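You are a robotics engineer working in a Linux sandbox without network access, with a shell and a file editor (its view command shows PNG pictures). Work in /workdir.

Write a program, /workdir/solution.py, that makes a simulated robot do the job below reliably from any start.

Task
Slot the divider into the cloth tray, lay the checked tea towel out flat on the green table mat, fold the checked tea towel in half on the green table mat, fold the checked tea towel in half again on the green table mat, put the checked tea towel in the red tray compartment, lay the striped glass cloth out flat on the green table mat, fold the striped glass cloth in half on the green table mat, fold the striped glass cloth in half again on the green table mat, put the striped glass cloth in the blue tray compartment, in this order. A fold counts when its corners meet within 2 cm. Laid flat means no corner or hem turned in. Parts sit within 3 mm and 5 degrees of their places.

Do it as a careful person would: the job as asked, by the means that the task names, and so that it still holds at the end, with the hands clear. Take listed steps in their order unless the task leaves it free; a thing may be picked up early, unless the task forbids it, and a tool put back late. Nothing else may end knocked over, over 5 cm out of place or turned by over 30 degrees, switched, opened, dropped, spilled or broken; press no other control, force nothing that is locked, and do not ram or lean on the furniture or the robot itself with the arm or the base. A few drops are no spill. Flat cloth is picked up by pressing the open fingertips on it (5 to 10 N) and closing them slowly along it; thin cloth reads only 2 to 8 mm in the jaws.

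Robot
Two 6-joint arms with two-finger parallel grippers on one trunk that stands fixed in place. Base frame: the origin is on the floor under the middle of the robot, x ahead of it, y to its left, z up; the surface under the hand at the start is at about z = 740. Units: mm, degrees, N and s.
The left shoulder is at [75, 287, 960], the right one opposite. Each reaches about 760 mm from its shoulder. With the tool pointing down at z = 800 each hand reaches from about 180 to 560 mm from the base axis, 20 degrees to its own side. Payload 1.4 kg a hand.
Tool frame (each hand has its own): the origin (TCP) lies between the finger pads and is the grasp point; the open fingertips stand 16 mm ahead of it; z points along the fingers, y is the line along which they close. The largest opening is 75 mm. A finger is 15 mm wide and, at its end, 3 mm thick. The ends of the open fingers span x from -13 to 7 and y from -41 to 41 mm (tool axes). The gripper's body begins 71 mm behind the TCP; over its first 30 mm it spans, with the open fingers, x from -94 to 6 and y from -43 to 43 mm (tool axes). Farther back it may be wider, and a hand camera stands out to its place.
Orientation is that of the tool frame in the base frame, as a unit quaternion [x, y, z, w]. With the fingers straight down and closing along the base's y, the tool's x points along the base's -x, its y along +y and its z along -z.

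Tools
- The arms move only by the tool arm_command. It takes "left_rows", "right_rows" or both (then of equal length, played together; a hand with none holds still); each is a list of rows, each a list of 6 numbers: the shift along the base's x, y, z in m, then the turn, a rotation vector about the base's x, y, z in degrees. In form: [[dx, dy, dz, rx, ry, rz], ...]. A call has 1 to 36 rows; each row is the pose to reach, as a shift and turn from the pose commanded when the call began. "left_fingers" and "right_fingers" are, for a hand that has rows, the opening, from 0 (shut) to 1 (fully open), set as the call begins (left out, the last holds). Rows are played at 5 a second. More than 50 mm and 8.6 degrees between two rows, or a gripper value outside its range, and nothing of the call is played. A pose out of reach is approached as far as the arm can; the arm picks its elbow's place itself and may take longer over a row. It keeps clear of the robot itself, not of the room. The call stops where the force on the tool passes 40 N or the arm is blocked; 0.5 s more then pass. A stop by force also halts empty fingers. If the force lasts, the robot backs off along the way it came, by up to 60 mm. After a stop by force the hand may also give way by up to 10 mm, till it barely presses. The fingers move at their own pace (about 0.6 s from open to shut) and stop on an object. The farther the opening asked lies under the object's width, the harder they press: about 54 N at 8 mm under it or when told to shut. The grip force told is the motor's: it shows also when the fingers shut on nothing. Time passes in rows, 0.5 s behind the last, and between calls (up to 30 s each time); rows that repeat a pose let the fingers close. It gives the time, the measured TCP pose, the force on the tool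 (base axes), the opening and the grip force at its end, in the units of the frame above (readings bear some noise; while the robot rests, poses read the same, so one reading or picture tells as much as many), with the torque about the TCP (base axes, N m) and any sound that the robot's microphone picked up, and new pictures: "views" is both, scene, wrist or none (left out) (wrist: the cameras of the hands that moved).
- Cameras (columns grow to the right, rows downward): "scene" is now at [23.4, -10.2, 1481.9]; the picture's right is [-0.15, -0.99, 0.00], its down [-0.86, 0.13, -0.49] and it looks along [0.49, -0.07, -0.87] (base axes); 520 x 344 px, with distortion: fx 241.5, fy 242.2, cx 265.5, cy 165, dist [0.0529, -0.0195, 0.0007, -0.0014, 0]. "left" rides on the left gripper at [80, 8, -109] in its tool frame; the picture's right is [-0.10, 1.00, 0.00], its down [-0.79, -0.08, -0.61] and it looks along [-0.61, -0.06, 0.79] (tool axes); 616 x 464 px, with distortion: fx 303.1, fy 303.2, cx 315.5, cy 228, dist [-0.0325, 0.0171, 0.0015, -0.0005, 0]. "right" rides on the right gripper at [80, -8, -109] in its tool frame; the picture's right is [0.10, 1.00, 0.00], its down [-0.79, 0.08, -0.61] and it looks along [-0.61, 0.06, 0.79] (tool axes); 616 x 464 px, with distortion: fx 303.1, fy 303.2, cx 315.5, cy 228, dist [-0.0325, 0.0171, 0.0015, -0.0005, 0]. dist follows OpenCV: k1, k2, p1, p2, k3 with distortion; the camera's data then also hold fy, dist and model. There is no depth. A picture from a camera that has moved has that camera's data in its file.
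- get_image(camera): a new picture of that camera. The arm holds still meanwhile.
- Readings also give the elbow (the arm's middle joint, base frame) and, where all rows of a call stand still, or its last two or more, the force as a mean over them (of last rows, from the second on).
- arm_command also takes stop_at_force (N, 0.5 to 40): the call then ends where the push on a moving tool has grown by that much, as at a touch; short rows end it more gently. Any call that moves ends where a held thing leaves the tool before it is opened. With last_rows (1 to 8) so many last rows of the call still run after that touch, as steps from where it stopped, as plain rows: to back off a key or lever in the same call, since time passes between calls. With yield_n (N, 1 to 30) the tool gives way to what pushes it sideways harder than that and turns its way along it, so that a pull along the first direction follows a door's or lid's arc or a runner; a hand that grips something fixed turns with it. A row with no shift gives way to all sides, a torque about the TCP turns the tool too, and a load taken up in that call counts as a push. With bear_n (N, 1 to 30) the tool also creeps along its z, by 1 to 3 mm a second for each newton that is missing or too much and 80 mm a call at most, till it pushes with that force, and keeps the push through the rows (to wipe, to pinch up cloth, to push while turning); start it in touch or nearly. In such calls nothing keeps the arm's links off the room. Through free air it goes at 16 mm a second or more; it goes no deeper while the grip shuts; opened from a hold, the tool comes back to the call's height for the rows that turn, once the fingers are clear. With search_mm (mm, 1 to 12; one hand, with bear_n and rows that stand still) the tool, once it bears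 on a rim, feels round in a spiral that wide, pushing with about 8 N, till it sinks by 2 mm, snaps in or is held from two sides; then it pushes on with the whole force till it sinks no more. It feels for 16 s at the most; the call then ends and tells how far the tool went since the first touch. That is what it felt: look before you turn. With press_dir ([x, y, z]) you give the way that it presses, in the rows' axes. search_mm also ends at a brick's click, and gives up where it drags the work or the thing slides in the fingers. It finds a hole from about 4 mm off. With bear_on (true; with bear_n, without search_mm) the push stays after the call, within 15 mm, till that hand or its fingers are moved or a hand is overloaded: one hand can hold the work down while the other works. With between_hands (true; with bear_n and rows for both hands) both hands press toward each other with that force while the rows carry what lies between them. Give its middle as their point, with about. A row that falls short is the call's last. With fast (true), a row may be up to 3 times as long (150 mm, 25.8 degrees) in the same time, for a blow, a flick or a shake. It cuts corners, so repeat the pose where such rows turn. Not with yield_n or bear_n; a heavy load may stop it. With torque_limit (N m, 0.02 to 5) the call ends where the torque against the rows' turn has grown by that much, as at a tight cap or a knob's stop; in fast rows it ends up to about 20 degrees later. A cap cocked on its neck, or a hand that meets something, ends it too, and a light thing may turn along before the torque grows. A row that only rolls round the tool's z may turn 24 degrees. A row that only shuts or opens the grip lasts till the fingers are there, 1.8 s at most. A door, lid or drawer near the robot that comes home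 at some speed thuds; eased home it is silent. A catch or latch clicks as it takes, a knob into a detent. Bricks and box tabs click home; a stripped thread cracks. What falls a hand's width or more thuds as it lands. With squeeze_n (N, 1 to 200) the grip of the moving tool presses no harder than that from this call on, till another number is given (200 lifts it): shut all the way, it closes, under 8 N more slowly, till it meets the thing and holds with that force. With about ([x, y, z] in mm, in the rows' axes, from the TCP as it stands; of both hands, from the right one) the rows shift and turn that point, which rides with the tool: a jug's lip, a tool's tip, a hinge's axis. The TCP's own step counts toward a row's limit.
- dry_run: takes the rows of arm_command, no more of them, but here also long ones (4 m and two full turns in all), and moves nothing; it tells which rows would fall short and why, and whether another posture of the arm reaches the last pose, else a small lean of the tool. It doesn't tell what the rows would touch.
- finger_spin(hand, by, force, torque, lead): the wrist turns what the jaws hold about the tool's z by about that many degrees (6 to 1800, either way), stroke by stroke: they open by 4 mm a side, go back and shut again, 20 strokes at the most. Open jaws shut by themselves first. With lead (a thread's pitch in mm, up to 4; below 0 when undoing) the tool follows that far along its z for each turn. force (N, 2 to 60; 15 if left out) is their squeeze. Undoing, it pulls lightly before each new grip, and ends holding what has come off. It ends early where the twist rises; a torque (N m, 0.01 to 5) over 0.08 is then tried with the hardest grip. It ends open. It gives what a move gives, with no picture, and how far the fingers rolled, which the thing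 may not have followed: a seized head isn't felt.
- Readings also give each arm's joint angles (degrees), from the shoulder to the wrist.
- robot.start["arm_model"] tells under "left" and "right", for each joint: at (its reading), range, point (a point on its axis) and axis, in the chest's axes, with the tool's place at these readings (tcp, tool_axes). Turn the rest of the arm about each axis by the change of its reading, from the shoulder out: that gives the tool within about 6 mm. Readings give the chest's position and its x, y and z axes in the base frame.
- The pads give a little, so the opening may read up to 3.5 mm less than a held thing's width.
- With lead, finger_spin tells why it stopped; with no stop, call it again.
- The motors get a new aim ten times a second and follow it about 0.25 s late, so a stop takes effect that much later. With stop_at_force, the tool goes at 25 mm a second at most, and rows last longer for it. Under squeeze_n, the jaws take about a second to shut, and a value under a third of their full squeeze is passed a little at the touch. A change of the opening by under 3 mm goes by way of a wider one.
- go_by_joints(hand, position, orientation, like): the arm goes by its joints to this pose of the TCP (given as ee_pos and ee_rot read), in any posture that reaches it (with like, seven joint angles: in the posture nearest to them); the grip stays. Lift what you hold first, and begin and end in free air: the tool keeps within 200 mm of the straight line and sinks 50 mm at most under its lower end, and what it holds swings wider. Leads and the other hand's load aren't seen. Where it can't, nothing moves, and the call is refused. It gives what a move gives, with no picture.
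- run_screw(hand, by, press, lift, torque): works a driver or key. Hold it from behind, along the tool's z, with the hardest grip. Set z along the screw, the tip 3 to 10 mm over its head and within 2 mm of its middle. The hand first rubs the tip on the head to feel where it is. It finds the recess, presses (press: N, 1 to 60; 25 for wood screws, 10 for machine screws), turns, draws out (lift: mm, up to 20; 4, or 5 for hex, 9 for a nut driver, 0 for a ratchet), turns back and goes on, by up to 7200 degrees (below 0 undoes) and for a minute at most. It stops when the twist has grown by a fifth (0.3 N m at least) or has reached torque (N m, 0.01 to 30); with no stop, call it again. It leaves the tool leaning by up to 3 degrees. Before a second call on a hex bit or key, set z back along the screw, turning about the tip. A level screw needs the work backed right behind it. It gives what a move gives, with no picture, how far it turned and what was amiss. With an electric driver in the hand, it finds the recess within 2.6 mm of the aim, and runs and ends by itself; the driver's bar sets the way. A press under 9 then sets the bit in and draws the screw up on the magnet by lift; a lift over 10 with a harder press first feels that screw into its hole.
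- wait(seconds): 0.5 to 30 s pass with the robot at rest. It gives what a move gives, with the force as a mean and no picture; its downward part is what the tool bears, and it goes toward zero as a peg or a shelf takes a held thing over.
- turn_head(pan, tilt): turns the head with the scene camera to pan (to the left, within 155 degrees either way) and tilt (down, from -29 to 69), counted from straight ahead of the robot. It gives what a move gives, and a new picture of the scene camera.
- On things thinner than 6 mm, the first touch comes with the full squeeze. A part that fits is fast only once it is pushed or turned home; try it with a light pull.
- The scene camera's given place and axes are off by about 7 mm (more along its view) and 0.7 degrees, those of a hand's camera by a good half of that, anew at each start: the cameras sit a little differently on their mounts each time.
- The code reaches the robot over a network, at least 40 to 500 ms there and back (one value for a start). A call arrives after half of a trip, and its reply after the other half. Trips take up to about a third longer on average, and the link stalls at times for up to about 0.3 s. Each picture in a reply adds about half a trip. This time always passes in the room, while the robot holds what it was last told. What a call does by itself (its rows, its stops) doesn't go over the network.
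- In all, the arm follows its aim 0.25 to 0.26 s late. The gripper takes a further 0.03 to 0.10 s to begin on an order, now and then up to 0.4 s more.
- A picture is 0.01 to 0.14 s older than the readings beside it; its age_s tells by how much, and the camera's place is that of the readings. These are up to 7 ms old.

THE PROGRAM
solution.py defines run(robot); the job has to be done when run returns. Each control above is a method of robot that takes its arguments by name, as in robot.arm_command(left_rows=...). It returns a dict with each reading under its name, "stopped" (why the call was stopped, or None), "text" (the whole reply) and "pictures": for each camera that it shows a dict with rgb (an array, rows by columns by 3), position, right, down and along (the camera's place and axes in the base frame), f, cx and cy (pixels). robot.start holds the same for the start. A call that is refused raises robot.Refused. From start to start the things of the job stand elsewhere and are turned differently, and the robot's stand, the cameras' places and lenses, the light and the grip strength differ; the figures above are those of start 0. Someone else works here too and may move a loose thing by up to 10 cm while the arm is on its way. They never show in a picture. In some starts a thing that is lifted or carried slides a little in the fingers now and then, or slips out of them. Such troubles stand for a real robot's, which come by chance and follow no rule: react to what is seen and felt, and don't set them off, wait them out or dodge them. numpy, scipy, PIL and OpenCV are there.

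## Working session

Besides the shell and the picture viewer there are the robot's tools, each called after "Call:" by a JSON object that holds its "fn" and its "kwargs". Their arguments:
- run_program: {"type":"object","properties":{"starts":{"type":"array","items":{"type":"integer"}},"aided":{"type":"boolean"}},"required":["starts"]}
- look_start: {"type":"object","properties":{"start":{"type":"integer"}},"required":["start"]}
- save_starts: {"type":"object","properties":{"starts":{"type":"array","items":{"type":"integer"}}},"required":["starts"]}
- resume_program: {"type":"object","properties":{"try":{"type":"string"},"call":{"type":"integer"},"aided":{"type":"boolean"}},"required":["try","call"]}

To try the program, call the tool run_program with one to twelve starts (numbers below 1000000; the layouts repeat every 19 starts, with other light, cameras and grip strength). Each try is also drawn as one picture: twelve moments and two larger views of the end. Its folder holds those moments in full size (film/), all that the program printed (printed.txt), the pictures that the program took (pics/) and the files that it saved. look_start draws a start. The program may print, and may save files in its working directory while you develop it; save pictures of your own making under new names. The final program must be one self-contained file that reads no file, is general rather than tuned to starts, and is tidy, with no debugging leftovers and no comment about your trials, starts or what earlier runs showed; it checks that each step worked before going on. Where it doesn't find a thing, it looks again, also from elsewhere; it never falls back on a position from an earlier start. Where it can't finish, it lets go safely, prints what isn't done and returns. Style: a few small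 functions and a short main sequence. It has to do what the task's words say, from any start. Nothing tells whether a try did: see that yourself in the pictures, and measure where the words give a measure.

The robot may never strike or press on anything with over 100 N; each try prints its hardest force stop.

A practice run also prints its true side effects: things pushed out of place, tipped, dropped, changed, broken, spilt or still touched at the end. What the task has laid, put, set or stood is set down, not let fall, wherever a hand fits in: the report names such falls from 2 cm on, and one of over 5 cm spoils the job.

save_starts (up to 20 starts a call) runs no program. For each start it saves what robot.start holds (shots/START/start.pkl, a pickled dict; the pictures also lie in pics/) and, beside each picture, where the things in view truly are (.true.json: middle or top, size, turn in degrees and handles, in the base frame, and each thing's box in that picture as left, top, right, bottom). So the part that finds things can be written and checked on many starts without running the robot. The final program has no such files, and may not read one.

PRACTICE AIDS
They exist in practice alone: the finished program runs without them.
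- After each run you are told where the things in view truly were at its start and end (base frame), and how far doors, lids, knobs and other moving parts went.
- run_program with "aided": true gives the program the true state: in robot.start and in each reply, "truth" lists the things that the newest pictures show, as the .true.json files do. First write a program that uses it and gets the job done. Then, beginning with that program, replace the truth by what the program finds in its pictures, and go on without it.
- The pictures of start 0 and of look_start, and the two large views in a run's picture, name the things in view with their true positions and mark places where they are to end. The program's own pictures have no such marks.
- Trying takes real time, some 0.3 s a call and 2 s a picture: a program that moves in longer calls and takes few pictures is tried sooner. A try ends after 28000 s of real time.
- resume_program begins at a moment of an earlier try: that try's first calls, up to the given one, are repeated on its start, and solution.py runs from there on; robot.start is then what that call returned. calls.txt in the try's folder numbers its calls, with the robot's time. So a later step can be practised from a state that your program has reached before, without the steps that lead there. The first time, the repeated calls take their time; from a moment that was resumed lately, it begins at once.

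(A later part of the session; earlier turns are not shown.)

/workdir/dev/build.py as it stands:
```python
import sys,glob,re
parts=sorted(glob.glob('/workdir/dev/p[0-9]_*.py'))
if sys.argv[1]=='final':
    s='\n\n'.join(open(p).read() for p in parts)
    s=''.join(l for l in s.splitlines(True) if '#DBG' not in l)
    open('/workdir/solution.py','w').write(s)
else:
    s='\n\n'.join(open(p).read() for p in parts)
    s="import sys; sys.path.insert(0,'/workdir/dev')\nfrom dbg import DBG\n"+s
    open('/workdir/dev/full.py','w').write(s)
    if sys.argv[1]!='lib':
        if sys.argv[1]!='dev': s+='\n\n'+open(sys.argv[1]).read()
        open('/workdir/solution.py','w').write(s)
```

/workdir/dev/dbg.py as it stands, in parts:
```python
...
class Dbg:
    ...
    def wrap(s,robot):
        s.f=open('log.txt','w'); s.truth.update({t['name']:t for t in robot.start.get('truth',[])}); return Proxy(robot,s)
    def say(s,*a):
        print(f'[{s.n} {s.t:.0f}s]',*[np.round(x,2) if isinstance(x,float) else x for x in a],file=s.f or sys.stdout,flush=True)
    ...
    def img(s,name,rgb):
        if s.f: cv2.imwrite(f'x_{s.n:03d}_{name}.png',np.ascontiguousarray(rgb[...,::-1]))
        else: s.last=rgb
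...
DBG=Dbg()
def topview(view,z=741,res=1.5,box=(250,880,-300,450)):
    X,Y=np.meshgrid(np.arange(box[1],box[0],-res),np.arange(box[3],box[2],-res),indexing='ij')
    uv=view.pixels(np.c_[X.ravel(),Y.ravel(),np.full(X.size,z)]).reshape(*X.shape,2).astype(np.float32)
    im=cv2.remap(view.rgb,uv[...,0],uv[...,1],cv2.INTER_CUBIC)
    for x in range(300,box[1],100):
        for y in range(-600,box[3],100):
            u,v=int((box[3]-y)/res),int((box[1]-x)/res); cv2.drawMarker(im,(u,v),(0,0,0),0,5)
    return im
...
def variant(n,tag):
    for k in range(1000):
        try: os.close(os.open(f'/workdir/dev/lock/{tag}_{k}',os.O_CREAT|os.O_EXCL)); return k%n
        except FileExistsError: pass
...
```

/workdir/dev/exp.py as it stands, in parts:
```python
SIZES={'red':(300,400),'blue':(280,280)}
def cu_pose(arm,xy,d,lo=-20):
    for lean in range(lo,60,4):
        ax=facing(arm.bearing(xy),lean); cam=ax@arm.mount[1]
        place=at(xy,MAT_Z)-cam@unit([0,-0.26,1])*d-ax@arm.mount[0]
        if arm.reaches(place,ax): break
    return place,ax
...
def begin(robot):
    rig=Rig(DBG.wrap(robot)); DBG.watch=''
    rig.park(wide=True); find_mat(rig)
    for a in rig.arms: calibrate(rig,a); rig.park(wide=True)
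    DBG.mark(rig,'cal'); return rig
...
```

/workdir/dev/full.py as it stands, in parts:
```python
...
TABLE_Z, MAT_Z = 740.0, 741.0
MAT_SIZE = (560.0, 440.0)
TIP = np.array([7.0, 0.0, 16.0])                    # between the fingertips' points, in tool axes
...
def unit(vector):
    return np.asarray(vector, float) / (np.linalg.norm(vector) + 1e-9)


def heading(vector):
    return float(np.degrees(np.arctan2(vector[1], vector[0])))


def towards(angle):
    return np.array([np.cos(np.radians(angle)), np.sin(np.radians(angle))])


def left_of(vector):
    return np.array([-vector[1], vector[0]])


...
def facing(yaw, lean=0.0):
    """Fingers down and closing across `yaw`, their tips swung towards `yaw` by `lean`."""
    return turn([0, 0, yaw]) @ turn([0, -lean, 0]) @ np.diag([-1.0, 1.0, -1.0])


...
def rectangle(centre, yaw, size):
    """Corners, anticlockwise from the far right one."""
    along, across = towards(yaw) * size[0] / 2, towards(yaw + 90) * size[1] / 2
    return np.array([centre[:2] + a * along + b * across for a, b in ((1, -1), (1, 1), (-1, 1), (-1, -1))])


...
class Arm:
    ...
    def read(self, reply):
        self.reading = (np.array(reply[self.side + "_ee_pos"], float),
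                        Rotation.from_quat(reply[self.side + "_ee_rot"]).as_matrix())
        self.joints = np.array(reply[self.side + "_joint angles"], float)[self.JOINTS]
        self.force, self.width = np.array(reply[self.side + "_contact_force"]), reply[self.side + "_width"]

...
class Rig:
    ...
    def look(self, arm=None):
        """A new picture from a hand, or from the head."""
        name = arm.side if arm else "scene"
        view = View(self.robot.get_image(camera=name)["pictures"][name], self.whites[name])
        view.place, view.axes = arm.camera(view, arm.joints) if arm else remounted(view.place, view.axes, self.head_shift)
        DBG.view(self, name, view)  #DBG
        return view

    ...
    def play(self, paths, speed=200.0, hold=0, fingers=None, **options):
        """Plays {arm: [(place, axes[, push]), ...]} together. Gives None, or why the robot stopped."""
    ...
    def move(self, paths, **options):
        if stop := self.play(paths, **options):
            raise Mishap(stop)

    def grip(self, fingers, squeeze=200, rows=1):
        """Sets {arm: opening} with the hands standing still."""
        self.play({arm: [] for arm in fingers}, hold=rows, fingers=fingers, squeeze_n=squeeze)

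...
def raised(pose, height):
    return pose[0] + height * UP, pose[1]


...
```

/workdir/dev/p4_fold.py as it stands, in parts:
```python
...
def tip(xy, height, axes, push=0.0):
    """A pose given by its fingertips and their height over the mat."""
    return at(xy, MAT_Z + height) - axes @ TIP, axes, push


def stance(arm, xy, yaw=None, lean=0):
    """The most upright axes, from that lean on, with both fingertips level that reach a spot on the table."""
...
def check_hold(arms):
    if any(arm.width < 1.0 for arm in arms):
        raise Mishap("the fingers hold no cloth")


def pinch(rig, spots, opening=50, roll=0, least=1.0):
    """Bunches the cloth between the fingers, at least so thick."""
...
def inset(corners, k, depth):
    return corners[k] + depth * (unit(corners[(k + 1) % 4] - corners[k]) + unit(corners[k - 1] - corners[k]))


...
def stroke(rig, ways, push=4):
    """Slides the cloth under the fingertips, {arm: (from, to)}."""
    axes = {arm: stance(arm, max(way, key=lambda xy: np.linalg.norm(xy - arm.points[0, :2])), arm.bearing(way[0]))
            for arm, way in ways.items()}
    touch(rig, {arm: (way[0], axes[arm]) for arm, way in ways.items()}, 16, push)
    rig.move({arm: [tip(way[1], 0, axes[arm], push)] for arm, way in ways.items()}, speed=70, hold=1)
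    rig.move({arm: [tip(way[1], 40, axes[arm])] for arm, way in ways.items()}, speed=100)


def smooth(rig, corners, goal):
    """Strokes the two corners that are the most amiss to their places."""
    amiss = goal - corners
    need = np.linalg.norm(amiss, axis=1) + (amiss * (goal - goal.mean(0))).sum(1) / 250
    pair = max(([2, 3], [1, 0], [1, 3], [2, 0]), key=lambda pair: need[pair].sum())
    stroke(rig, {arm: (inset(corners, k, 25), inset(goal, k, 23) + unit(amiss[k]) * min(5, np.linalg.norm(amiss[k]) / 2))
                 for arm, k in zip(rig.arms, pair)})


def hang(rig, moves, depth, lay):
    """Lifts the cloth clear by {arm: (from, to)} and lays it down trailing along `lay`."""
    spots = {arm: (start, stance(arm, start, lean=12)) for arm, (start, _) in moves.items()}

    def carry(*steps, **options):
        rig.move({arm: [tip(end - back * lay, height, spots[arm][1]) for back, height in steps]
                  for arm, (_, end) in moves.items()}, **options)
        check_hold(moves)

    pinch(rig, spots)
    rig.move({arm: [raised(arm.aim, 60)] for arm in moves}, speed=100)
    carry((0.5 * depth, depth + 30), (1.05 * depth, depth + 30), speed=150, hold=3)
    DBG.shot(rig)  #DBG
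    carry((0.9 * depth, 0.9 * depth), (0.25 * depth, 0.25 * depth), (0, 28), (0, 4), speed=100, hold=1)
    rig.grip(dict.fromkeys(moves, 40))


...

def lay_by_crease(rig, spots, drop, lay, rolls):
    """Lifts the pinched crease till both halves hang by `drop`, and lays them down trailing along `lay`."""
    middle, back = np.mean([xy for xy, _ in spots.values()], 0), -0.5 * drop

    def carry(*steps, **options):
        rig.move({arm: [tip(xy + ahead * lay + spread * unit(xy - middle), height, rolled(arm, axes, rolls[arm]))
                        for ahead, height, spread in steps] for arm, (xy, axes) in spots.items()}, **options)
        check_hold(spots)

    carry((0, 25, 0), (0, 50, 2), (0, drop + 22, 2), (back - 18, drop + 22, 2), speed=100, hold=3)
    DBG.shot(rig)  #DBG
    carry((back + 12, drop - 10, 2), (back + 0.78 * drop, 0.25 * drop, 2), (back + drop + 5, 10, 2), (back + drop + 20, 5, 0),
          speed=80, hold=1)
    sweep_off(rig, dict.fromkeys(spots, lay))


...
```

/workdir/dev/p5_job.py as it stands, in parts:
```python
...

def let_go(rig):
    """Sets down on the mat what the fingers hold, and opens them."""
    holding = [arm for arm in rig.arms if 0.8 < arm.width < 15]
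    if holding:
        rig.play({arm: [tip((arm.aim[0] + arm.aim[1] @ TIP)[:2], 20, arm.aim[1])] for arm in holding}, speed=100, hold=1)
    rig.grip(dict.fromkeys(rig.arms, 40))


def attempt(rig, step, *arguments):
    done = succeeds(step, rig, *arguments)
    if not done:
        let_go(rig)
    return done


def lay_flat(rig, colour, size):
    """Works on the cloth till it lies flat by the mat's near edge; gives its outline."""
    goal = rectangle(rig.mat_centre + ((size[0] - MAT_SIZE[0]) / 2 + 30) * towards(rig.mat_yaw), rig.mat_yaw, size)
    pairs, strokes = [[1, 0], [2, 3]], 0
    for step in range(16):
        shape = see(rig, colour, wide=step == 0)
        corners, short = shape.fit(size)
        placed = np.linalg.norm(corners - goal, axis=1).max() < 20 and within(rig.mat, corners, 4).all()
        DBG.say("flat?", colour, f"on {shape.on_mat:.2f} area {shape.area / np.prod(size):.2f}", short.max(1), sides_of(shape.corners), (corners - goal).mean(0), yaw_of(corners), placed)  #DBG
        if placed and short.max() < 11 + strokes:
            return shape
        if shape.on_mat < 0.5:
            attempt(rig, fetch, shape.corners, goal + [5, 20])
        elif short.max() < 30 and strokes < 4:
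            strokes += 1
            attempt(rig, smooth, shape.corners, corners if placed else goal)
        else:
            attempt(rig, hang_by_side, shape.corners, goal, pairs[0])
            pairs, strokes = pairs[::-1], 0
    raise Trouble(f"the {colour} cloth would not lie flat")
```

View /workdir/v.png

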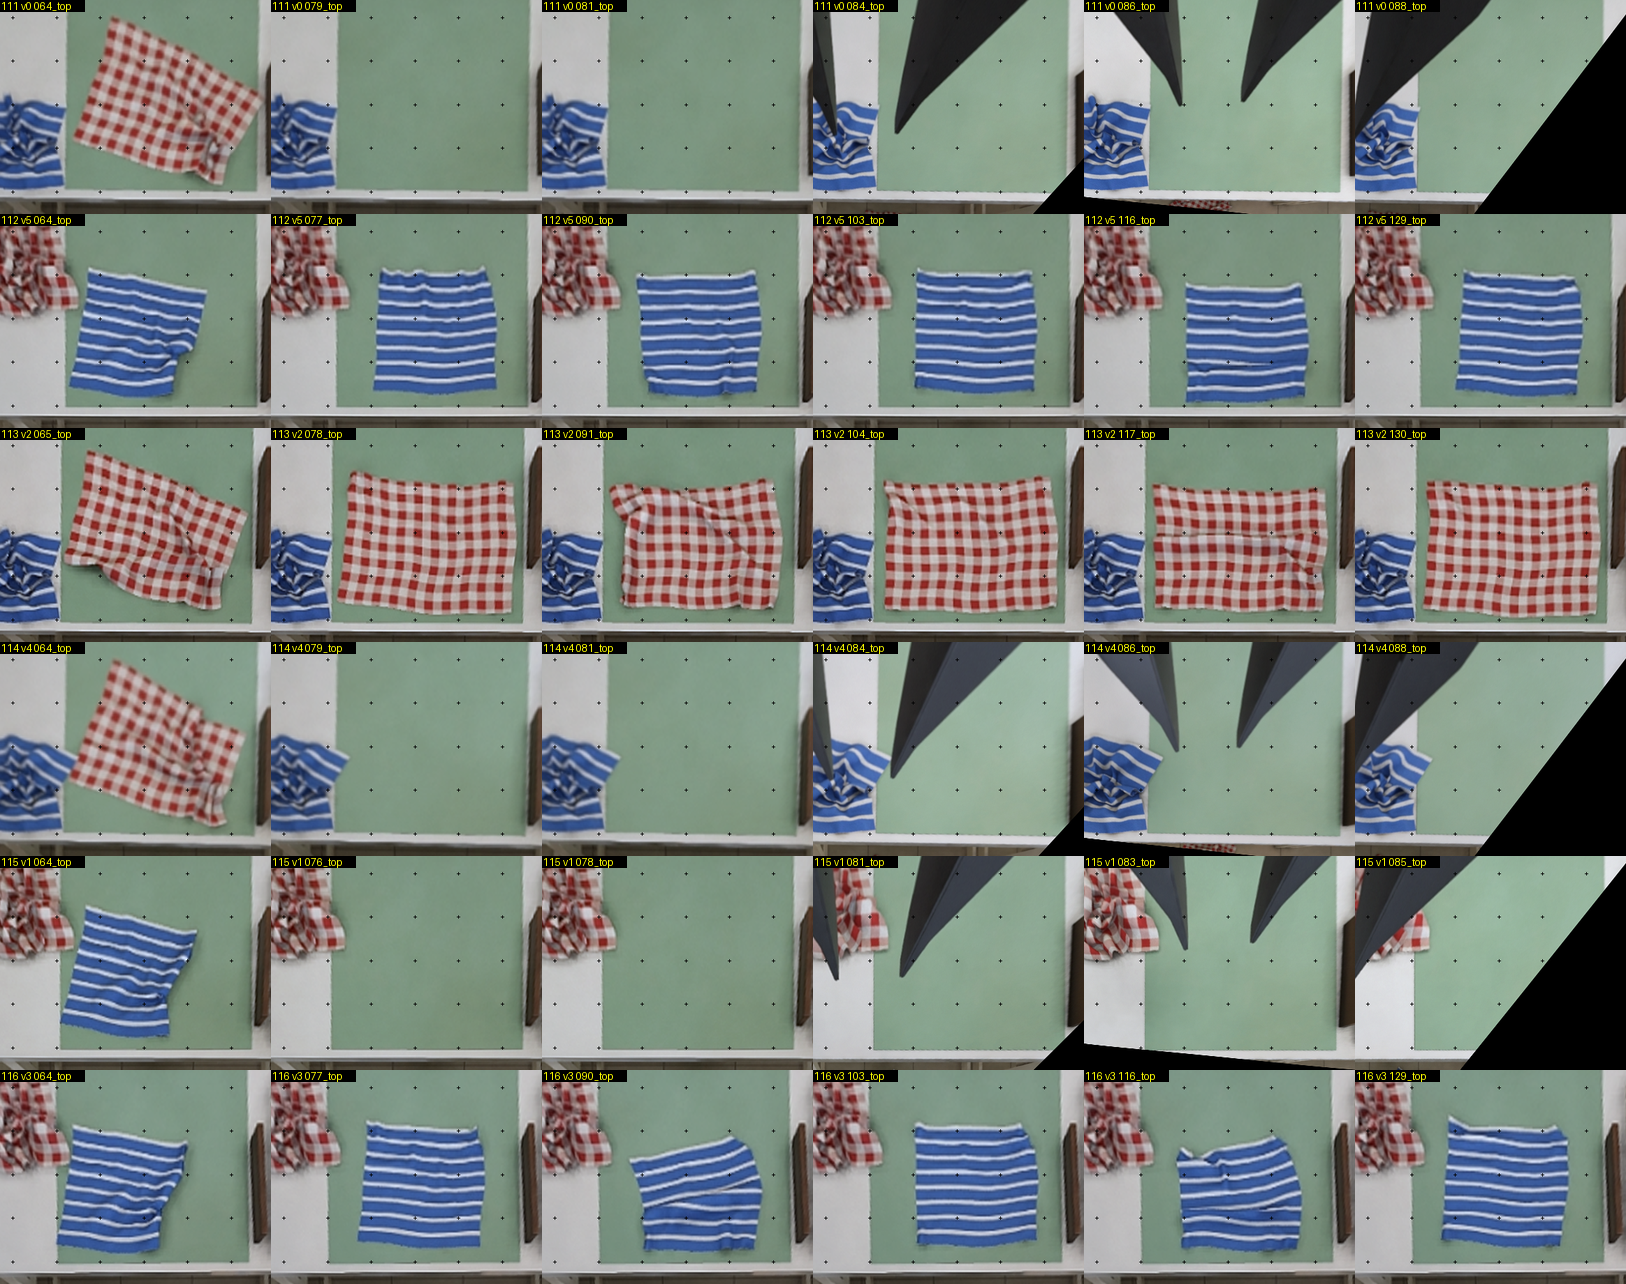

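```bash
cd /workdir && for s in 111 114 115; do echo == $s; sed -n '/HANG/,/let_go.grip/p' runs/036_start$s/log.txt | tail -9 | cut -c1-330; done; echo; grep -B2 -A3 -i "stopped\|force" runs/036_start113/log.txt | cut -c1-300 | head -20;  grep -E "hang2 \|" runs/036_start113/log.txt | head -8| cut -c1-200; grep -E "hang2 \|" runs/036_start116/log.txt | head -8| cut -c1-200; grep -h '!' runs/036_start11[236]/log.txt | cut -c1-250 | head
```

```text
== 111
[69 104s]   . pinch.grip |l [673.7  52.7 756.5] e[-6.9 -5.9 -3.3] Fz6 w1.9 t-1.2 |r [ 538.1 -227.3  758.7] e[ 0.2  3.8 -1.4] Fz6 w1.7 t0.7 
[70 106s]   . hang2 |l [675.5  53.1 814.6] e[-5.1 -5.4 -5.2] Fz1 w1.8 t-0.5 |r [ 539.2 -226.4  817.2] e[ 1.3  4.7 -2.9] Fz-1 w1.7 t0.8 
[71 112s]   . hang2 |l [ 245.7  118.9 1088.2] e[  0.5 -12.9   1.4] Fz-2 w1.8 t-2.4 |r [ 250.  -199.7 1089.4] e[0.5 6.6 2.3] Fz1 w1.7 t5.5 
[73 116s]   . hang2 |l [331.4 115.5 833.5] e[0. 0. 0.] Fz1 w1.8 t-3.7 |r [ 346.1 -195.4  820.2] e[0. 0. 0.] Fz1 w1.7 t2.7 
[73 116s]     ! ["left hand out of reach, approached as far as the arm can: row 14 (row 14: the arm would meet the robot's body; short by 16.0 mm and 0.0 degrees)"]
[73 116s] MISHAP hang2 out of reach
[74 117s]   . let_go |l [331.4 115.4 833.6] e[0. 0. 0.] Fz0 w1.8 t-3.7 |r [ 347.9 -194.7  807.8] e[0. 0. 0.] Fz1 w1.7 t2.9 
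[74 117s]     ! ["left hand out of reach, approached as far as the arm can: row 1 (row 1: the arm would meet the robot's body; short by 19.0 mm and 0.0 degrees)"]
[75 118s]   . let_go.grip |l [330.8 123.6 831.7] e[-0.6  8.2 -1.9] Fz1 w40.0 t-1.8 |r [ 347.4 -202.6  806.3] e[-0.6 -7.9 -1.5] Fz0 w39.7 t0.8 
== 114
[69 100s]   . pinch.grip |l [674.2  56.5 756.7] e[-2.4 -0.9 -2.8] Fz7 w2.1 t-0.2 |r [ 533.6 -211.1  757.9] e[-3.3 -0.8 -2.2] Fz6 w2.1 t-0.7 
[70 103s]   . hang2 |l [676.4  57.9 819.6] e[-0.2  0.5  0. ] Fz-0 w2.1 t-0.2 |r [ 534.4 -210.4  816.4] e[-2.4 -0.1 -3.7] Fz-2 w2.1 t-0.4 
[71 108s]   . hang2 |l [ 240.3  129.1 1080. ] e[-1.5 -4.8 -2.6] Fz-1 w2.1 t0.1 |r [ 245.8 -196.3 1084.7] e[0.9 1.8 1.5] Fz1 w2.1 t4.3 
[73 112s]   . hang2 |l [305.6 131.3 842.4] e[0. 0. 0.] Fz0 w2.1 t-0.2 |r [ 321.  -198.1  831.3] e[0. 0. 0.] Fz-0 w2.1 t0.2 
[73 112s]     ! ["left hand out of reach, approached as far as the arm can: row 13 (row 13: the arm would meet the robot's body; short by 18.0 mm and 0.0 degrees)"]
[73 112s] MISHAP hang2 out of reach
[74 113s]   . let_go |l [305.5 131.4 842.3] e[0. 0. 0.] Fz-1 w2.1 t-0.2 |r [ 322.1 -196.9  819.1] e[0. 0. 0.] Fz1 w2.1 t0.2 
[74 113s]     ! ["left hand out of reach, approached as far as the arm can: row 1 (row 1: the arm would meet the robot's body; short by 16.0 mm and 0.0 degrees)"]
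[75 114s]   . let_go.grip |l [305.7 132.2 842.1] e[ 0.1  0.8 -0.2] Fz0 w40.1 t-0.1 |r [ 321.6 -198.   818.7] e[-0.5 -1.1 -0.5] Fz0 w40.5 t0.2 
== 115
[67 98s]   . touch |l [607.9 114.5 759.2] e[-5.   2.9 -1.2] Fz7 w39.7 t0.1 |r [563.5 -99.  757.7] e[-4.2 -1.8 -2.5] Fz7 w39.8 t-0.3 
[68 102s]   . pinch.grip |l [609.3 102.8 759.3] e[-3.6 -8.7 -1.1] Fz7 w2.6 t-1.2 |r [567.7 -86.4 757.5] e[ 0.  10.8 -2.8] Fz5 w1.7 t2.0 
[69 103s]   . pinch.grip |l [609.3 102.6 759.4] e[-3.6 -8.9 -1.1] Fz7 w2.0 t-1.3 |r [567.5 -86.4 757.5] e[-0.2 10.8 -2.7] Fz5 w1.1 t1.9 
[70 106s]   . hang2 |l [609.4 100.5 817.8] e[ -3.5 -11.   -2.6] Fz-0 w2.0 t-1.2 |r [568.6 -87.4 821.7] e[0.9 9.8 1.4] Fz-2 w0.8 t1.6 
[71 110s]   . hang2 |l [ 243.9   69.9 1069.1] e[  4.4 -12.3   1.7] Fz0 w2.0 t-3.0 |r [ 245.1 -124.3 1065.9] e[ 1.9 11.5 -1.3] Fz2 w0.7 t2.9 
[71 110s] MISHAP hang2 the fingers hold no cloth
[72 115s]   . let_go |l [282.7 -28.9 886.5] e[0. 0. 0.] Fz1 w2.0 t-26.1 stopped in row 16 (left hand): the arm was blocked; the commanded pose is now the measured one
[72 115s]     ! ["left hand out of reach, approached as far as the arm can: row 15 (row 15: the arm would meet the robot's body; short by 9.0 mm and 0.0 degrees)", 'stopped in row 16 (left hand): the arm was blocked; the commanded pose is now the measured one']
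[73 116s]   . let_go.grip |l [281.5 -20.  880. ] e[-1.2  8.9 -6.5] Fz2 w40.0 t-23.7 |r [ 252.8 -110.1 1053.9] e[  9.6  25.7 -13.4] Fz-1 w39.3 t4.1 

[57 66s]   . touch |l [549.6 221.4 765.3] e[-3.5 -1.4  0.3] Fz1 w49.9 t0.1 
[58 68s]   . touch |l [558.9 222.7 757.1] e[ 2.4 -1.5 -1.9] Fz8 w49.7 t0.1 
[59 70s]   . pinch.grip |l [545.3 230.1 752.5] e[0. 0. 0.] Fz-4 w20.4 t1.1 stopped in row 1 (left hand): the force on the tool passed its limit at 40 N (the readings are from after the stop); the commanded pose is now the measured one
[59 70s]     ! ['stopped in row 1 (left hand): the force on the tool passed its limit at 40 N (the readings are from after the stop); the commanded pose is now the measured one']
[60 70s]   . pinch.grip |l [545.7 229.8 752.4] e[ 0.5 -0.2 -0.2] Fz-1 w2.2 t1.0 
[61 78s]   . fetch |l [ 362.5 -143.5  767. ] e[9. 0. 6.] Fz-2 w2.2 t-6.0 
[62 79s]   . fetch.grip |l [ 361.7 -144.   767.2] e[ 8.2 -0.5  6.2] Fz-0 w40.1 t-5.9 
[71 99s]   . hang2 |l [656.6 110.1 820.2] e[-1.9 -4.5 -0. ] Fz-1 w1.9 t-0.7 |r [ 549.5 -208.9  816.8] e[-0.3  4.6 -3.3] Fz-1 w2.0 t0.6 
[72 104s]   . hang2 |l [ 236.2  134.1 1086.5] e[ 0.4 -1.1 -0.7] Fz1 w2.2 t-0.1 |r [ 240.7 -188.1 1088.1] e[0.4 0.8 1. ] Fz3 w2.0 t4.0 
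[74 111s]   . hang2 |l [607.1 133.6 763.2] e[-2.7  0.6  0.9] Fz1 w2.2 t0.1 |r [ 620.7 -188.3  780.4] e[ 6.4  2.7 18.3] Fz1 w2.0 t1.3 
[75 112s]   . hang2 |l [605.2 133.9 756.4] e[-4.5  0.9 -2.8] Fz3 w2.2 t0.3 |r [ 609.1 -190.6  758.5] e[-5.2  0.4 -0.6] Fz4 w2.0 t0.7 
[76 114s]   . hang2 |l [608.2 138.7 756.4] e[-1.7 -2.3 -2.9] Fz3 w40.1 t-0.1 |r [ 609.6 -193.7  759. ] e[-4.7  5.3 -0.1] Fz3 w39.9 t1.0 
[84 130s]   . hang2 |l [349.8 143.  816.8] e[-0.8 -2.8 -3.3] Fz-0 w2.4 t-0.8 |r [ 327.1 -191.5  819.8] e[-1.4  3.4 -0.4] Fz-3 w1.9 t1.1 
[85 138s]   . hang2 |l [ 665.5  132.  1091.5] e[-1.6 -0.7 -0.7] Fz0 w2.4 t-11.3 |r [ 664.1 -190.8 1092.8] e[-1.2  0.5  0.7] Fz0 w1.9 t7.2 
[87 146s]   . hang2 |l [340.4 132.8 765. ] e[ 2.2 -1.8  2.9] Fz1 w2.4 t-0.5 |r [ 338.1 -189.3  765.4] e[1.8 0.1 3.2] Fz-0 w1.9 t0.2 
[70 107s]   . hang2 |l [592.8 131.4 805.6] e[ -8.4  -7.2 -14.9] Fz-3 w2.0 t-1.0 |r [595.6 -59.4 833.9] e[ 9.7 13.8 13.8] Fz0 w2.1 t5.4 
[71 112s]   . hang2 |l [ 238.8   82.4 1061.4] e[-1.9  1.3 -6. ] Fz-4 w2.0 t0.9 |r [ 249.1 -121.8 1071.3] e[2.9 1.  4.1] Fz4 w2.1 t0.8 
[73 119s]   . hang2 |l [594.8  80.5 765.9] e[ 0.1 -3.8  3.4] Fz-3 w2.0 t-1.8 |r [ 599.9 -117.8  769.2] e[-0.3  1.8  7.1] Fz1 w2.1 t1.6 
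[74 121s]   . hang2 |l [592.2  82.6 759. ] e[-2.5 -1.8 -0.4] Fz2 w2.0 t-1.8 |r [ 596.5 -117.8  756.8] e[-3.7  1.8 -2.3] Fz2 w2.1 t1.6 
[75 122s]   . hang2 |l [593.8  86.8 759.1] e[-0.9 -5.5 -0.3] Fz3 w39.9 t-1.7 |r [ 620.3 -119.   787.2] e[20.1  8.6 28.1] Fz8 w39.9 t2.3 
[83 140s]   . hang2 |l [362.2 102.7 818.7] e[ 0.8 -5.4 -1.4] Fz0 w2.2 t-1.4 |r [ 346.1 -111.9  820.9] e[-0.   6.   0.8] Fz-3 w1.8 t1.4 
[84 147s]   . hang2 |l [ 647.9   86.2 1074.5] e[-1.5  1.4  2.4] Fz-2 w2.1 t-14.9 |r [ 648.1 -119.1 1074.4] e[-3.1  0.1  2.3] Fz0 w1.8 t10.2 
[86 155s]   . hang2 |l [341.7  81.  763.5] e[ 1.4 -1.   1.4] Fz-1 w2.2 t-0.7 |r [ 342.6 -120.6  764.5] e[0.4 1.4 2.4] Fz0 w1.8 t0.3 
[59 70s]     ! ['stopped in row 1 (left hand): the force on the tool passed its limit at 40 N (the readings are from after the stop); the commanded pose is now the measured one']
```

```bash
cd /workdir && grep -h "pinch.grip" runs/03[456]*/log.txt | grep -o " w[0-9.]*" | sort | uniq -c | sort -k2 -V | head -22 | tr '\n' ' '; python3 - <<'E'
p='dev/p4_fold.py'; s=open(p).read()
a=s.index('def hang('); b=s.index('def lay_by_crease')
s=s[:a]+'''def hang(rig, corners, goal, pair):
    """Lifts the cloth clear by two neighbouring corners and draws it in over the table's edge, which trails it flat."""
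    ahead, depth = unit(goal[0] - goal[3]), np.linalg.norm(goal[0] - goal[3]) - 12
    spots, ends = {}, {}
    for arm, k, other, end in zip(rig.arms, pair, pair[::-1], goal[[1, 0]]):
        along = unit(corners[other] - corners[k])
        inward = left_of(along) * np.sign(left_of(along) @ (corners.mean(0) - corners[k]))
        spots[arm] = (xy := corners[k] + 28 * along + 13 * inward), stance(arm, xy, wrap(heading(inward), 180), 12)
        ends[arm] = (xy := end - 36 * arm.sign * left_of(ahead) - 12 * ahead), stance(arm, xy, heading(ahead), 12)

    def carry(*steps, **options):
        rig.move({arm: [tip(xy - back * ahead, height, axes if back < 0.5 * depth else facing(heading(ahead), 12))
                        for back, height in steps] for arm, (xy, axes) in ends.items()}, **options)
        check_hold(ends)

    pinch(rig, spots, 40)
    rig.move({arm: [raised(arm.aim, 60)] for arm in ends}, speed=100)
    carry((0.6 * depth, depth + 30), speed=170)
    carry((depth + 80, depth + 40), (depth + 80, depth - 70), (0.4 * depth, 50), (40, 25), (0, 20), speed=150, hold=1)
    RELEASE(rig, ends, ahead)


'''+s[b:]
s=s.replace("if any(arm.width < 1.0 for arm in arms):","if any(arm.width < 0.45 for arm in arms):")
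a=s.index('def smooth('); b=s.index('def hang(')
s=s[:a]+'''def smooth(rig, corners, goal):
    """Strokes the two corners that are the most amiss to their places."""
    amiss = goal - corners
    need = np.linalg.norm(amiss, axis=1) + (amiss * (goal - goal.mean(0))).sum(1) / 250
    pair = max(([2, 3], [1, 0], [1, 3], [2, 0]), key=lambda pair: need[pair].sum())
    stroke(rig, {arm: (inset(corners, k, INSET), inset(goal, k, INSET - 2) + unit(amiss[k]) * min(5, np.linalg.norm(amiss[k]) / 2))
                 for arm, k in zip(rig.arms, pair)})


'''+s[b:]
s=s.replace("for arm, way in ways.items()}, 16, push)","for arm, way in ways.items()}, 8, push)")
open(p,'w').write(s)
p='dev/p5_job.py'; s=open(p).read()
a=s.index('def let_go('); b=s.index('def attempt')
s=s[:a]+'''def let_go(rig):
    """Sets down on the mat what the fingers hold, and opens them."""
    tips = {arm: arm.aim[0] + arm.aim[1] @ TIP for arm in rig.arms if 0.45 < arm.width < 15}
    if tips and max(place[2] for place in tips.values()) > MAT_Z + 15:
        middle = np.mean(list(tips.values()), 0)
        shift = np.clip(middle[:2], rig.mat_centre - [60, 60], rig.mat_centre + [-20, 60]) - middle[:2]
        rig.play({arm: [tip(place[:2] + shift / 2, max(place[2] - MAT_Z, 90), facing(0, 12)), tip(place[:2] + shift, 12, facing(0, 24))]
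                  for arm, place in tips.items()}, speed=120, hold=1)
    rig.grip(dict.fromkeys(rig.arms, 40))


'''+s[b:]
s=s.replace("goal + [5, 20])","goal + [5, size[1] / 3 - 85])").replace("attempt(rig, hang_by_side,","attempt(rig, hang,")
s=s.replace('''        DBG.say("flat?"''','''        DBG.hook(rig, shape, step)  #DBG
        DBG.say("flat?"''').replace("range(16)","range(STEPS)")
open(p,'w').write(s)
E
echo 'Dbg.hook=lambda s,*a: None' >> dev/dbg.py
cat > dev/e13.py <<'E'
exec(open('/workdir/dev/exp.py').read())
STEPS=8
def corners_cu(rig,q,pair,name):
    jobs=dict(zip(rig.arms,q[pair]))
    rig.play({a:[raised(a.aim,30),cu_pose(a,xy,190)] for a,xy in jobs.items()},hold=2,fingers={a:75 for a in jobs},speed=240)
    ims=[]
    for a,xy in jobs.items():
        c=xy+unit(q.mean(0)-xy)*25
        import dbg; ims.append(dbg.topview(rig.look(a),z=743,res=.6,box=(int(c[0])-50,int(c[0])+50,int(c[1])-55,int(c[1])+55)))
    DBG.img(name,np.hstack(ims))
def RELEASE(rig,ends,ahead):
    o=lambda a:a.sign*left_of(ahead)
    if REL==0:
        rig.move({a:[tip(xy,1,ax,5)] for a,(xy,ax) in ends.items()},speed=50,hold=1)
        rig.move({a:[tip(xy+o(a)*10,1,ax,5)] for a,(xy,ax) in ends.items()},speed=90,hold=3,fingers=dict.fromkeys(ends,50),squeeze_n=200)
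    elif REL==1:
        rig.move({a:[tip(xy,14,ax)] for a,(xy,ax) in ends.items()},speed=50,hold=1); rig.grip(dict.fromkeys(ends,60),rows=3)
    else:
        rig.move({a:[tip(xy,3,ax)] for a,(xy,ax) in ends.items()},speed=50,hold=1); rig.grip(dict.fromkeys(ends,50))
@guarded
def run(robot):
    global REL,INSET
    V=DBG.variant(6,'i'); rig=begin(robot); L,R=rig.arms; DBG.say('VARIANT',V); REL=V//2; INSET=14
    colour=['red','blue'][V%2]; size=SIZES[colour]
    DBG.hook=lambda rig,shape,step: step>1 and corners_cu(rig,shape.corners,[1,0],'cu')
    shape=lay_flat(rig,colour,size)
    goal=rectangle(rig.mat_centre+((size[0]-MAT_SIZE[0])/2+30)*towards(rig.mat_yaw),rig.mat_yaw,size)
    DBG.say('FLIP'); attempt(rig,hang,shape.corners,goal,[2,3]); DBG.hook=lambda rig,shape,step: corners_cu(rig,shape.corners,[1,0],'cu')
    globals()['STEPS']=4; lay_flat(rig,colour,size)
E
python3 dev/build.py dev/e13.py
```

```text
     26  w0.0       2  w0.1       2  w0.2       1  w0.5       3  w0.8       5  w1.1       6  w1.4       5  w1.5       3  w1.6       9  w1.7      11  w1.8      19  w1.9      21  w2.0      29  w2.1      21  w2.2      22  w2.3      26  w2.4      27  w2.5      14  w2.6      16  w2.7      11  w2.8      10  w2.9 
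```

Call:
{"fn": "run_program", "kwargs": {"starts": [117,118,119,120,121,122]}}

```text
start 117: the program ran to its end; ended at 329 s after 170 calls; force stops 0; side effects: striped cloth is still touched; picture: runs/037_start117/film.png
truly, at the start (base frame, mm): cloth tray middle [505.0, -430.0, 760.0], turned -90.0 degrees; tray divider middle [501.0, -266.0, 766.0], turned -2.0 degrees; checked tea towel middle [607.0, 301.0, 754.0]; green table mat top [575.0, -30.0, 741.0], turned -90.0 degrees; red tray compartment top [603.0, -430.0, 746.0], turned -90.0 degrees; striped glass cloth middle [398.0, 305.0, 750.0]; blue tray compartment top [407.0, -430.0, 746.0], turned -90.0 degrees; lemon curd jar middle [385.0, -660.0, 766.0], turned -90.0 degrees; plum jam jar middle [375.0, -755.0, 766.0], turned -90.0 degrees; shortbread box middle [505.0, -660.0, 756.0], turned 3.0 degrees; fudge box middle [490.0, -750.0, 755.0], turned -4.0 degrees
truly, at the end (base frame, mm): cloth tray middle [505.0, -430.0, 760.0], turned -90.0 degrees; tray divider middle [501.0, -266.0, 766.0], turned -2.0 degrees; checked tea towel middle [606.0, 299.0, 754.0]; green table mat top [575.0, -30.0, 741.0], turned -90.0 degrees; striped glass cloth middle [538.0, -26.0, 745.0]
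hang: the fingers catch too little cloth

start 118: the program ran to its end; ended at 294 s after 149 calls; force stops 0; side effects: striped cloth is still touched; picture: runs/037_start118/film.png
truly, at the start (base frame, mm): cloth tray middle [499.0, -427.0, 760.0], turned -89.0 degrees; tray divider middle [570.0, -261.0, 766.0], turned -1.0 degrees; checked tea towel middle [607.0, 301.0, 754.0]; green table mat top [575.0, -30.0, 741.0], turned -90.0 degrees; red tray compartment top [597.0, -425.0, 746.0], turned -89.0 degrees; striped glass cloth middle [398.0, 305.0, 750.0]; blue tray compartment top [401.0, -428.0, 746.0], turned -89.0 degrees; lemon curd jar middle [385.0, -660.0, 766.0], turned -90.0 degrees; plum jam jar middle [375.0, -755.0, 766.0], turned -90.0 degrees; shortbread box middle [505.0, -660.0, 756.0], turned 3.0 degrees; fudge box middle [490.0, -750.0, 755.0], turned -4.0 degrees
truly, at the end (base frame, mm): cloth tray middle [499.0, -427.0, 760.0], turned -89.0 degrees; tray divider middle [570.0, -261.0, 766.0], turned -1.0 degrees; checked tea towel middle [602.0, 297.0, 753.0]; green table mat top [575.0, -30.0, 741.0], turned -90.0 degrees; striped glass cloth middle [538.0, -31.0, 745.0]

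start 119: the program ran to its end; ended at 283 s after 150 calls; force stops 0; side effects: checked towel is still touched; picture: runs/037_start119/film.png
truly, at the start (base frame, mm): cloth tray middle [537.0, -426.0, 760.0], turned -89.0 degrees; tray divider middle [466.0, -266.0, 766.0], turned -1.0 degrees; checked tea towel middle [607.0, 301.0, 754.0]; green table mat top [575.0, -30.0, 741.0], turned -90.0 degrees; red tray compartment top [635.0, -424.0, 746.0], turned -89.0 degrees; striped glass cloth middle [398.0, 305.0, 750.0]; blue tray compartment top [439.0, -429.0, 746.0], turned -89.0 degrees; lemon curd jar middle [385.0, -660.0, 766.0], turned -90.0 degrees; plum jam jar middle [375.0, -755.0, 766.0], turned -90.0 degrees; shortbread box middle [505.0, -660.0, 756.0], turned 3.0 degrees; fudge box middle [490.0, -750.0, 755.0], turned -4.0 degrees
truly, at the end (base frame, mm): cloth tray middle [537.0, -426.0, 760.0], turned -89.0 degrees; tray divider middle [466.0, -266.0, 766.0], turned -1.0 degrees; checked tea towel middle [521.0, -10.0, 744.0]; green table mat top [575.0, -30.0, 741.0], turned -90.0 degrees; striped glass cloth middle [400.0, 304.0, 750.0]
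hang: a spot on the cloth is out of reach

start 120: the program ran to its end; ended at 300 s after 154 calls; force stops 0; side effects: none; picture: runs/037_start120/film.png
truly, at the start (base frame, mm): cloth tray middle [505.0, -422.0, 760.0], turned -91.0 degrees; tray divider middle [475.0, -267.0, 766.0], turned 0.0 degrees; checked tea towel middle [607.0, 301.0, 754.0]; green table mat top [575.0, -30.0, 741.0], turned -90.0 degrees; red tray compartment top [603.0, -424.0, 746.0], turned -91.0 degrees; striped glass cloth middle [398.0, 305.0, 750.0]; blue tray compartment top [407.0, -419.0, 746.0], turned -91.0 degrees; lemon curd jar middle [385.0, -660.0, 766.0], turned -90.0 degrees; plum jam jar middle [375.0, -755.0, 766.0], turned -90.0 degrees; shortbread box middle [505.0, -660.0, 756.0], turned 3.0 degrees; fudge box middle [490.0, -750.0, 755.0], turned -4.0 degrees; brown carton left bottom flap middle [400.0, -905.0, 748.0], turned to 0.0 degrees (shut 90.0, open 0.0)
truly, at the end (base frame, mm): cloth tray middle [505.0, -422.0, 760.0], turned -91.0 degrees; tray divider middle [475.0, -267.0, 766.0], turned 0.0 degrees; checked tea towel middle [601.0, 292.0, 753.0]; green table mat top [575.0, -30.0, 741.0], turned -90.0 degrees; striped glass cloth middle [515.0, -8.0, 745.0]; blue tray compartment top [407.0, -419.0, 746.0], turned -91.0 degrees
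truly, parts that move: brown carton left bottom flap turns from 90 (shut) to 0 (open) degrees: 0 at the start, 0 to 0 on the way, 0 at the end

start 121: the program ran to its end; ended at 323 s after 166 calls; force stops 0; side effects: checked towel is still touched; picture: runs/037_start121/film.png
truly, at the start (base frame, mm): cloth tray middle [523.0, -425.0, 760.0], turned -89.0 degrees; tray divider middle [465.0, -271.0, 766.0], turned 2.0 degrees; checked tea towel middle [607.0, 301.0, 754.0]; green table mat top [575.0, -30.0, 741.0], turned -90.0 degrees; red tray compartment top [621.0, -424.0, 746.0], turned -89.0 degrees; striped glass cloth middle [398.0, 305.0, 750.0]; blue tray compartment top [425.0, -426.0, 746.0], turned -89.0 degrees; lemon curd jar middle [385.0, -660.0, 766.0], turned -90.0 degrees; plum jam jar middle [375.0, -755.0, 766.0], turned -90.0 degrees; shortbread box middle [505.0, -660.0, 756.0], turned 3.0 degrees; fudge box middle [490.0, -750.0, 755.0], turned -4.0 degrees
truly, at the end (base frame, mm): cloth tray middle [523.0, -425.0, 760.0], turned -89.0 degrees; tray divider middle [465.0, -271.0, 766.0], turned 2.0 degrees; checked tea towel middle [512.0, -17.0, 746.0]; green table mat top [575.0, -30.0, 741.0], turned -90.0 degrees; striped glass cloth middle [398.0, 304.0, 750.0]

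start 122: the program ran to its end; ended at 392 s after 165 calls; force stops 0; side effects: checked towel is still touched; picture: runs/037_start122/film.png
truly, at the start (base frame, mm): cloth tray middle [573.0, -420.0, 760.0], turned -90.0 degrees; tray divider middle [467.0, -271.0, 766.0], turned 0.0 degrees; checked tea towel middle [607.0, 301.0, 754.0]; green table mat top [575.0, -30.0, 741.0], turned -90.0 degrees; red tray compartment top [671.0, -420.0, 746.0], turned -90.0 degrees; striped glass cloth middle [398.0, 305.0, 750.0]; blue tray compartment top [475.0, -421.0, 746.0], turned -90.0 degrees; lemon curd jar middle [385.0, -660.0, 766.0], turned -90.0 degrees; plum jam jar middle [375.0, -755.0, 766.0], turned -90.0 degrees; shortbread box middle [505.0, -660.0, 756.0], turned 3.0 degrees; fudge box middle [490.0, -750.0, 755.0], turned -4.0 degrees
truly, at the end (base frame, mm): cloth tray middle [573.0, -420.0, 760.0], turned -90.0 degrees; tray divider middle [467.0, -271.0, 766.0], turned 0.0 degrees; checked tea towel middle [547.0, -33.0, 744.0]; green table mat top [575.0, -30.0, 741.0], turned -90.0 degrees; striped glass cloth middle [398.0, 303.0, 750.0]
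```

```bash
cd /workdir; for s in 117 118 119 120 121 122; do echo "== $s"; grep -E "VARIANT|flat\?|FLIP|MISHAP|Trouble:|Error| !" runs/037_start$s/log.txt | grep -v "on 0.0" | cut -c1-170; done;  python3 dev/rows.py 037 '_cu' 0.7
```

```text
== 117
[53 62s] VARIANT 5
[64 89s] flat? blue on 1.00 area 0.98 [ 5.   2.2 43.3 43.3] [275.3 281.1 249.9 269.5] [-7.8 51.9] -11.25 False
[79 130s] flat? blue on 1.00 area 1.02 [15.   2.4  7.  15. ] [258.5 275.2 291.5 272.6] [ 8.1 -4.5] -2.68 True
[89 147s] flat? blue on 1.00 area 1.04 [4.4 0.8 6.2 6.2] [279.9 285.3 289.4 285.7] [ 5.7 -5.9] -0.79 True
[89 147s] FLIP
[104 186s] flat? blue on 1.00 area 0.82 [49.7 49.7 11.4 34.2] [246.9 236.5 289.9 245.7] [65.  13.6] -5.12 False
[116 215s] MISHAP hang the fingers catch too little cloth
[122 224s] flat? blue on 1.00 area 0.83 [54.2 54.2 10.5 29.8] [247.2 227.6 277.  252.1] [61.2 14.9] -2.02 False
[137 257s] flat? blue on 1.00 area 0.86 [43.3 41.1 23.1 40.6] [268.3 232.5 268.8 225.1] [ 71.2 -15.8] -1.98 False
[141 267s]     ! ['stopped in row 6 (left hand): the held thing left the tool; the commanded pose is now the measured one']
[160 304s] flat? blue on 1.00 area 0.83 [46.1 45.7 21.6 41.4] [253.9 226.3 273.5 225.3] [ 46.1 -21.2] 1.24 False
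<run_path>.Trouble: the blue cloth would not lie flat
== 118
[53 62s] VARIANT 1
[64 88s] flat? blue on 1.00 area 0.88 [11.3  4.2 41.6 46.5] [280.5 282.5 261.3 240.3] [-10.4  45.9] -7.4 False
[79 125s] flat? blue on 1.00 area 1.00 [8.4 6.5 9.2 9.2] [266.6 281.4 287.2 282.2] [  8.7 -11.2] 0.26 True
[79 125s] FLIP
[94 162s] flat? blue on 1.00 area 0.86 [24.7 24.2 45.3 44.1] [258.4 260.  286.9 232.3] [ 32.2 -32.1] 6.79 False
[109 198s] flat? blue on 1.00 area 0.86 [21.2 25.3 43.7 42.5] [256.8 257.8 284.9 225.5] [  6.4 -17. ] 0.94 False
[124 232s] flat? blue on 1.00 area 0.86 [46.8 46.8 13.8 36.1] [266.7 224.4 283.5 235.3] [ 68.4 -24.5] -3.87 False
[139 268s] flat? blue on 1.00 area 0.83 [49.8 47.4 13.7 49.8] [251.3 224.2 284.3 224.3] [42.3 -3.3] -0.12 False
<run_path>.Trouble: the blue cloth would not lie flat
== 119
[53 64s] VARIANT 2
[64 90s] flat? red on 1.00 area 0.77 [100.9   5.6  48.3 100.9] [310.7 311.4 385.9 233.9] [ 11.1 -50.8] -20.39 False
[64 90s] MISHAP hang a spot on the cloth is out of reach
[70 99s] flat? red on 1.00 area 0.77 [79.3 29.7 37.5 79.3] [308.5 311.3 384.1 232. ] [ 20.1 -27.7] -20.18 False
[85 135s] flat? red on 1.00 area 0.85 [19.6 30.5 50.2 50.2] [370.6 266.7 410.2 248.5] [34.9 -8.7] 0.44 False
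[100 172s] flat? red on 1.00 area 0.85 [19.3 31.7 54.2 54.2] [380.8 263.1 400.5 241.5] [12.1  4.8] -0.37 True
[115 207s] flat? red on 1.00 area 0.91 [27.8 27.3 18.1 26.1] [386.9 260.  403.1 273.4] [47.8  1.7] -6.33 False
[125 222s] flat? red on 1.00 area 0.91 [32.7 32.7 15.9 26.1] [389.4 255.6 397.1 267.9] [-4.8  0.7] -0.26 True
[140 257s] flat? red on 1.00 area 0.87 [52.5 52.  24.1 29.6] [370.3 245.7 400.7 273. ] [43.5 -0.6] -9.87 False
<run_path>.Trouble: the red cloth would not lie flat
== 120
[53 66s] VARIANT 3
[64 92s] flat? blue on 1.00 area 0.98 [ 7.6 14.4 14.4 11.9] [267.2 264.6 283.4 284.4] [-12.4  63.6] -9.31 False
[74 111s] flat? blue on 1.00 area 0.99 [11.3 13.5 13.5 11.3] [273.  261.1 279.  285. ] [-17.    7.3] 4.83 False
[84 130s] flat? blue on 1.00 area 1.01 [5.5 5.  8.2 8.2] [279.8 278.6 277.  283.9] [-0.3  0.1] -2.18 True
[84 130s] FLIP
[99 167s] flat? blue on 1.00 area 0.86 [39.1 37.   9.1 39.1] [258.8 246.4 280.  245.7] [54.1 -8.5] -1.36 False
[114 204s] flat? blue on 1.00 area 0.84 [47.1 47.1 10.  44.7] [245.4 243.4 285.7 242.7] [39.8  1.3] -3.41 False
[129 238s] flat? blue on 1.00 area 0.90 [35.4 21.2 14.1 35.4] [268.8 240.3 281.  238.7] [ 43.5 -22.2] 2.56 False
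[144 274s] flat? blue on 1.00 area 0.86 [42.9 27.6 16.4 42.9] [258.6 234.8 282.5 227.5] [48.7 -8. ] 5.97 False
<run_path>.Trouble: the blue cloth would not lie flat
== 121
[53 62s] VARIANT 4
[64 88s] flat? red on 1.00 area 0.75 [79.8 43.8 32.7 79.8] [305.  309.6 371.5 242.4] [ 27.9 -19.7] -17.89 False
[70 106s]     ! ["right hand out of reach, approached as far as the arm can: row 1 (row 1: the arm can't take that pose from this posture; short by 0.0 mm and 3.0 degrees
[86 140s] flat? red on 1.00 area 0.96 [21.2 20.9 11.3 23.4] [341.5 311.1 399.3 296.8] [13.7 -6.3] 0.44 True
[96 158s] flat? red on 1.00 area 0.99 [ 8.6  8.4 11.3 11.3] [398.  291.2 397.3 300.6] [ 12.7 -12.8] -0.61 True
[96 158s] FLIP
[111 194s] flat? red on 1.00 area 0.87 [41.9 39.3  8.3 29.7] [381.9 265.3 387.  275.6] [60.   6.3] -4.64 False
[126 228s] flat? red on 1.00 area 0.85 [14.8 30.4 49.5 49.5] [377.1 259.8 403.5 259.1] [11.9 -5.4] -0.86 True
[141 261s] flat? red on 1.00 area 0.88 [39.8 39.8 14.1 35.4] [377.3 249.7 404.2 265.4] [64.1 -2.7] -4.96 False
[156 297s] flat? red on 1.00 area 0.84 [50.9 15.5 38.6 50.9] [331.9 307.3 410.9 243.8] [45.4 -7. ] -10.82 False
<run_path>.Trouble: the red cloth would not lie flat
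== 122
[53 80s] VARIANT 0
[64 110s] flat? red on 1.00 area 0.83 [57.1 33.9 57.8 57.8] [340.3 307.5 361.8 245.4] [  4.5 -24.8] -28.78 False
[79 157s] flat? red on 1.00 area 1.01 [6.6 6.6 9.7 9.7] [382.5 301.6 398.7 301.2] [  5.2 -14.7] -1.99 False
[89 180s] flat? red on 1.00 area 1.02 [6.4 6.6 6.8 6.8] [392.9 302.2 395.2 306.6] [ 2.4 -4.1] 0.94 True
[89 180s] FLIP
[104 223s] flat? red on 0.99 area 0.87 [40.4 38.8  9.2 28.4] [372.8 258.2 391.6 283. ] [51.6 27.3] -5.92 False
[119 264s] flat? red on 1.00 area 0.84 [45.4 45.4  8.5 34.9] [373.7 266.3 389.9 262. ] [31.  16.3] -0.66 False
[140 320s] flat? red on 1.00 area 0.83 [40.6 76.  76.  40.6] [376.8 261.3 315.9 266.3] [ 54.8 -10.3] 6.73 False
[155 361s] flat? red on 1.00 area 0.84 [51.1 46.8 23.8 44.2] [361.8 249.1 384.1 244. ] [41.2 -3.2] -4.4 False
<run_path>.Trouble: the red cloth would not lie flat
(1542, 696)
```

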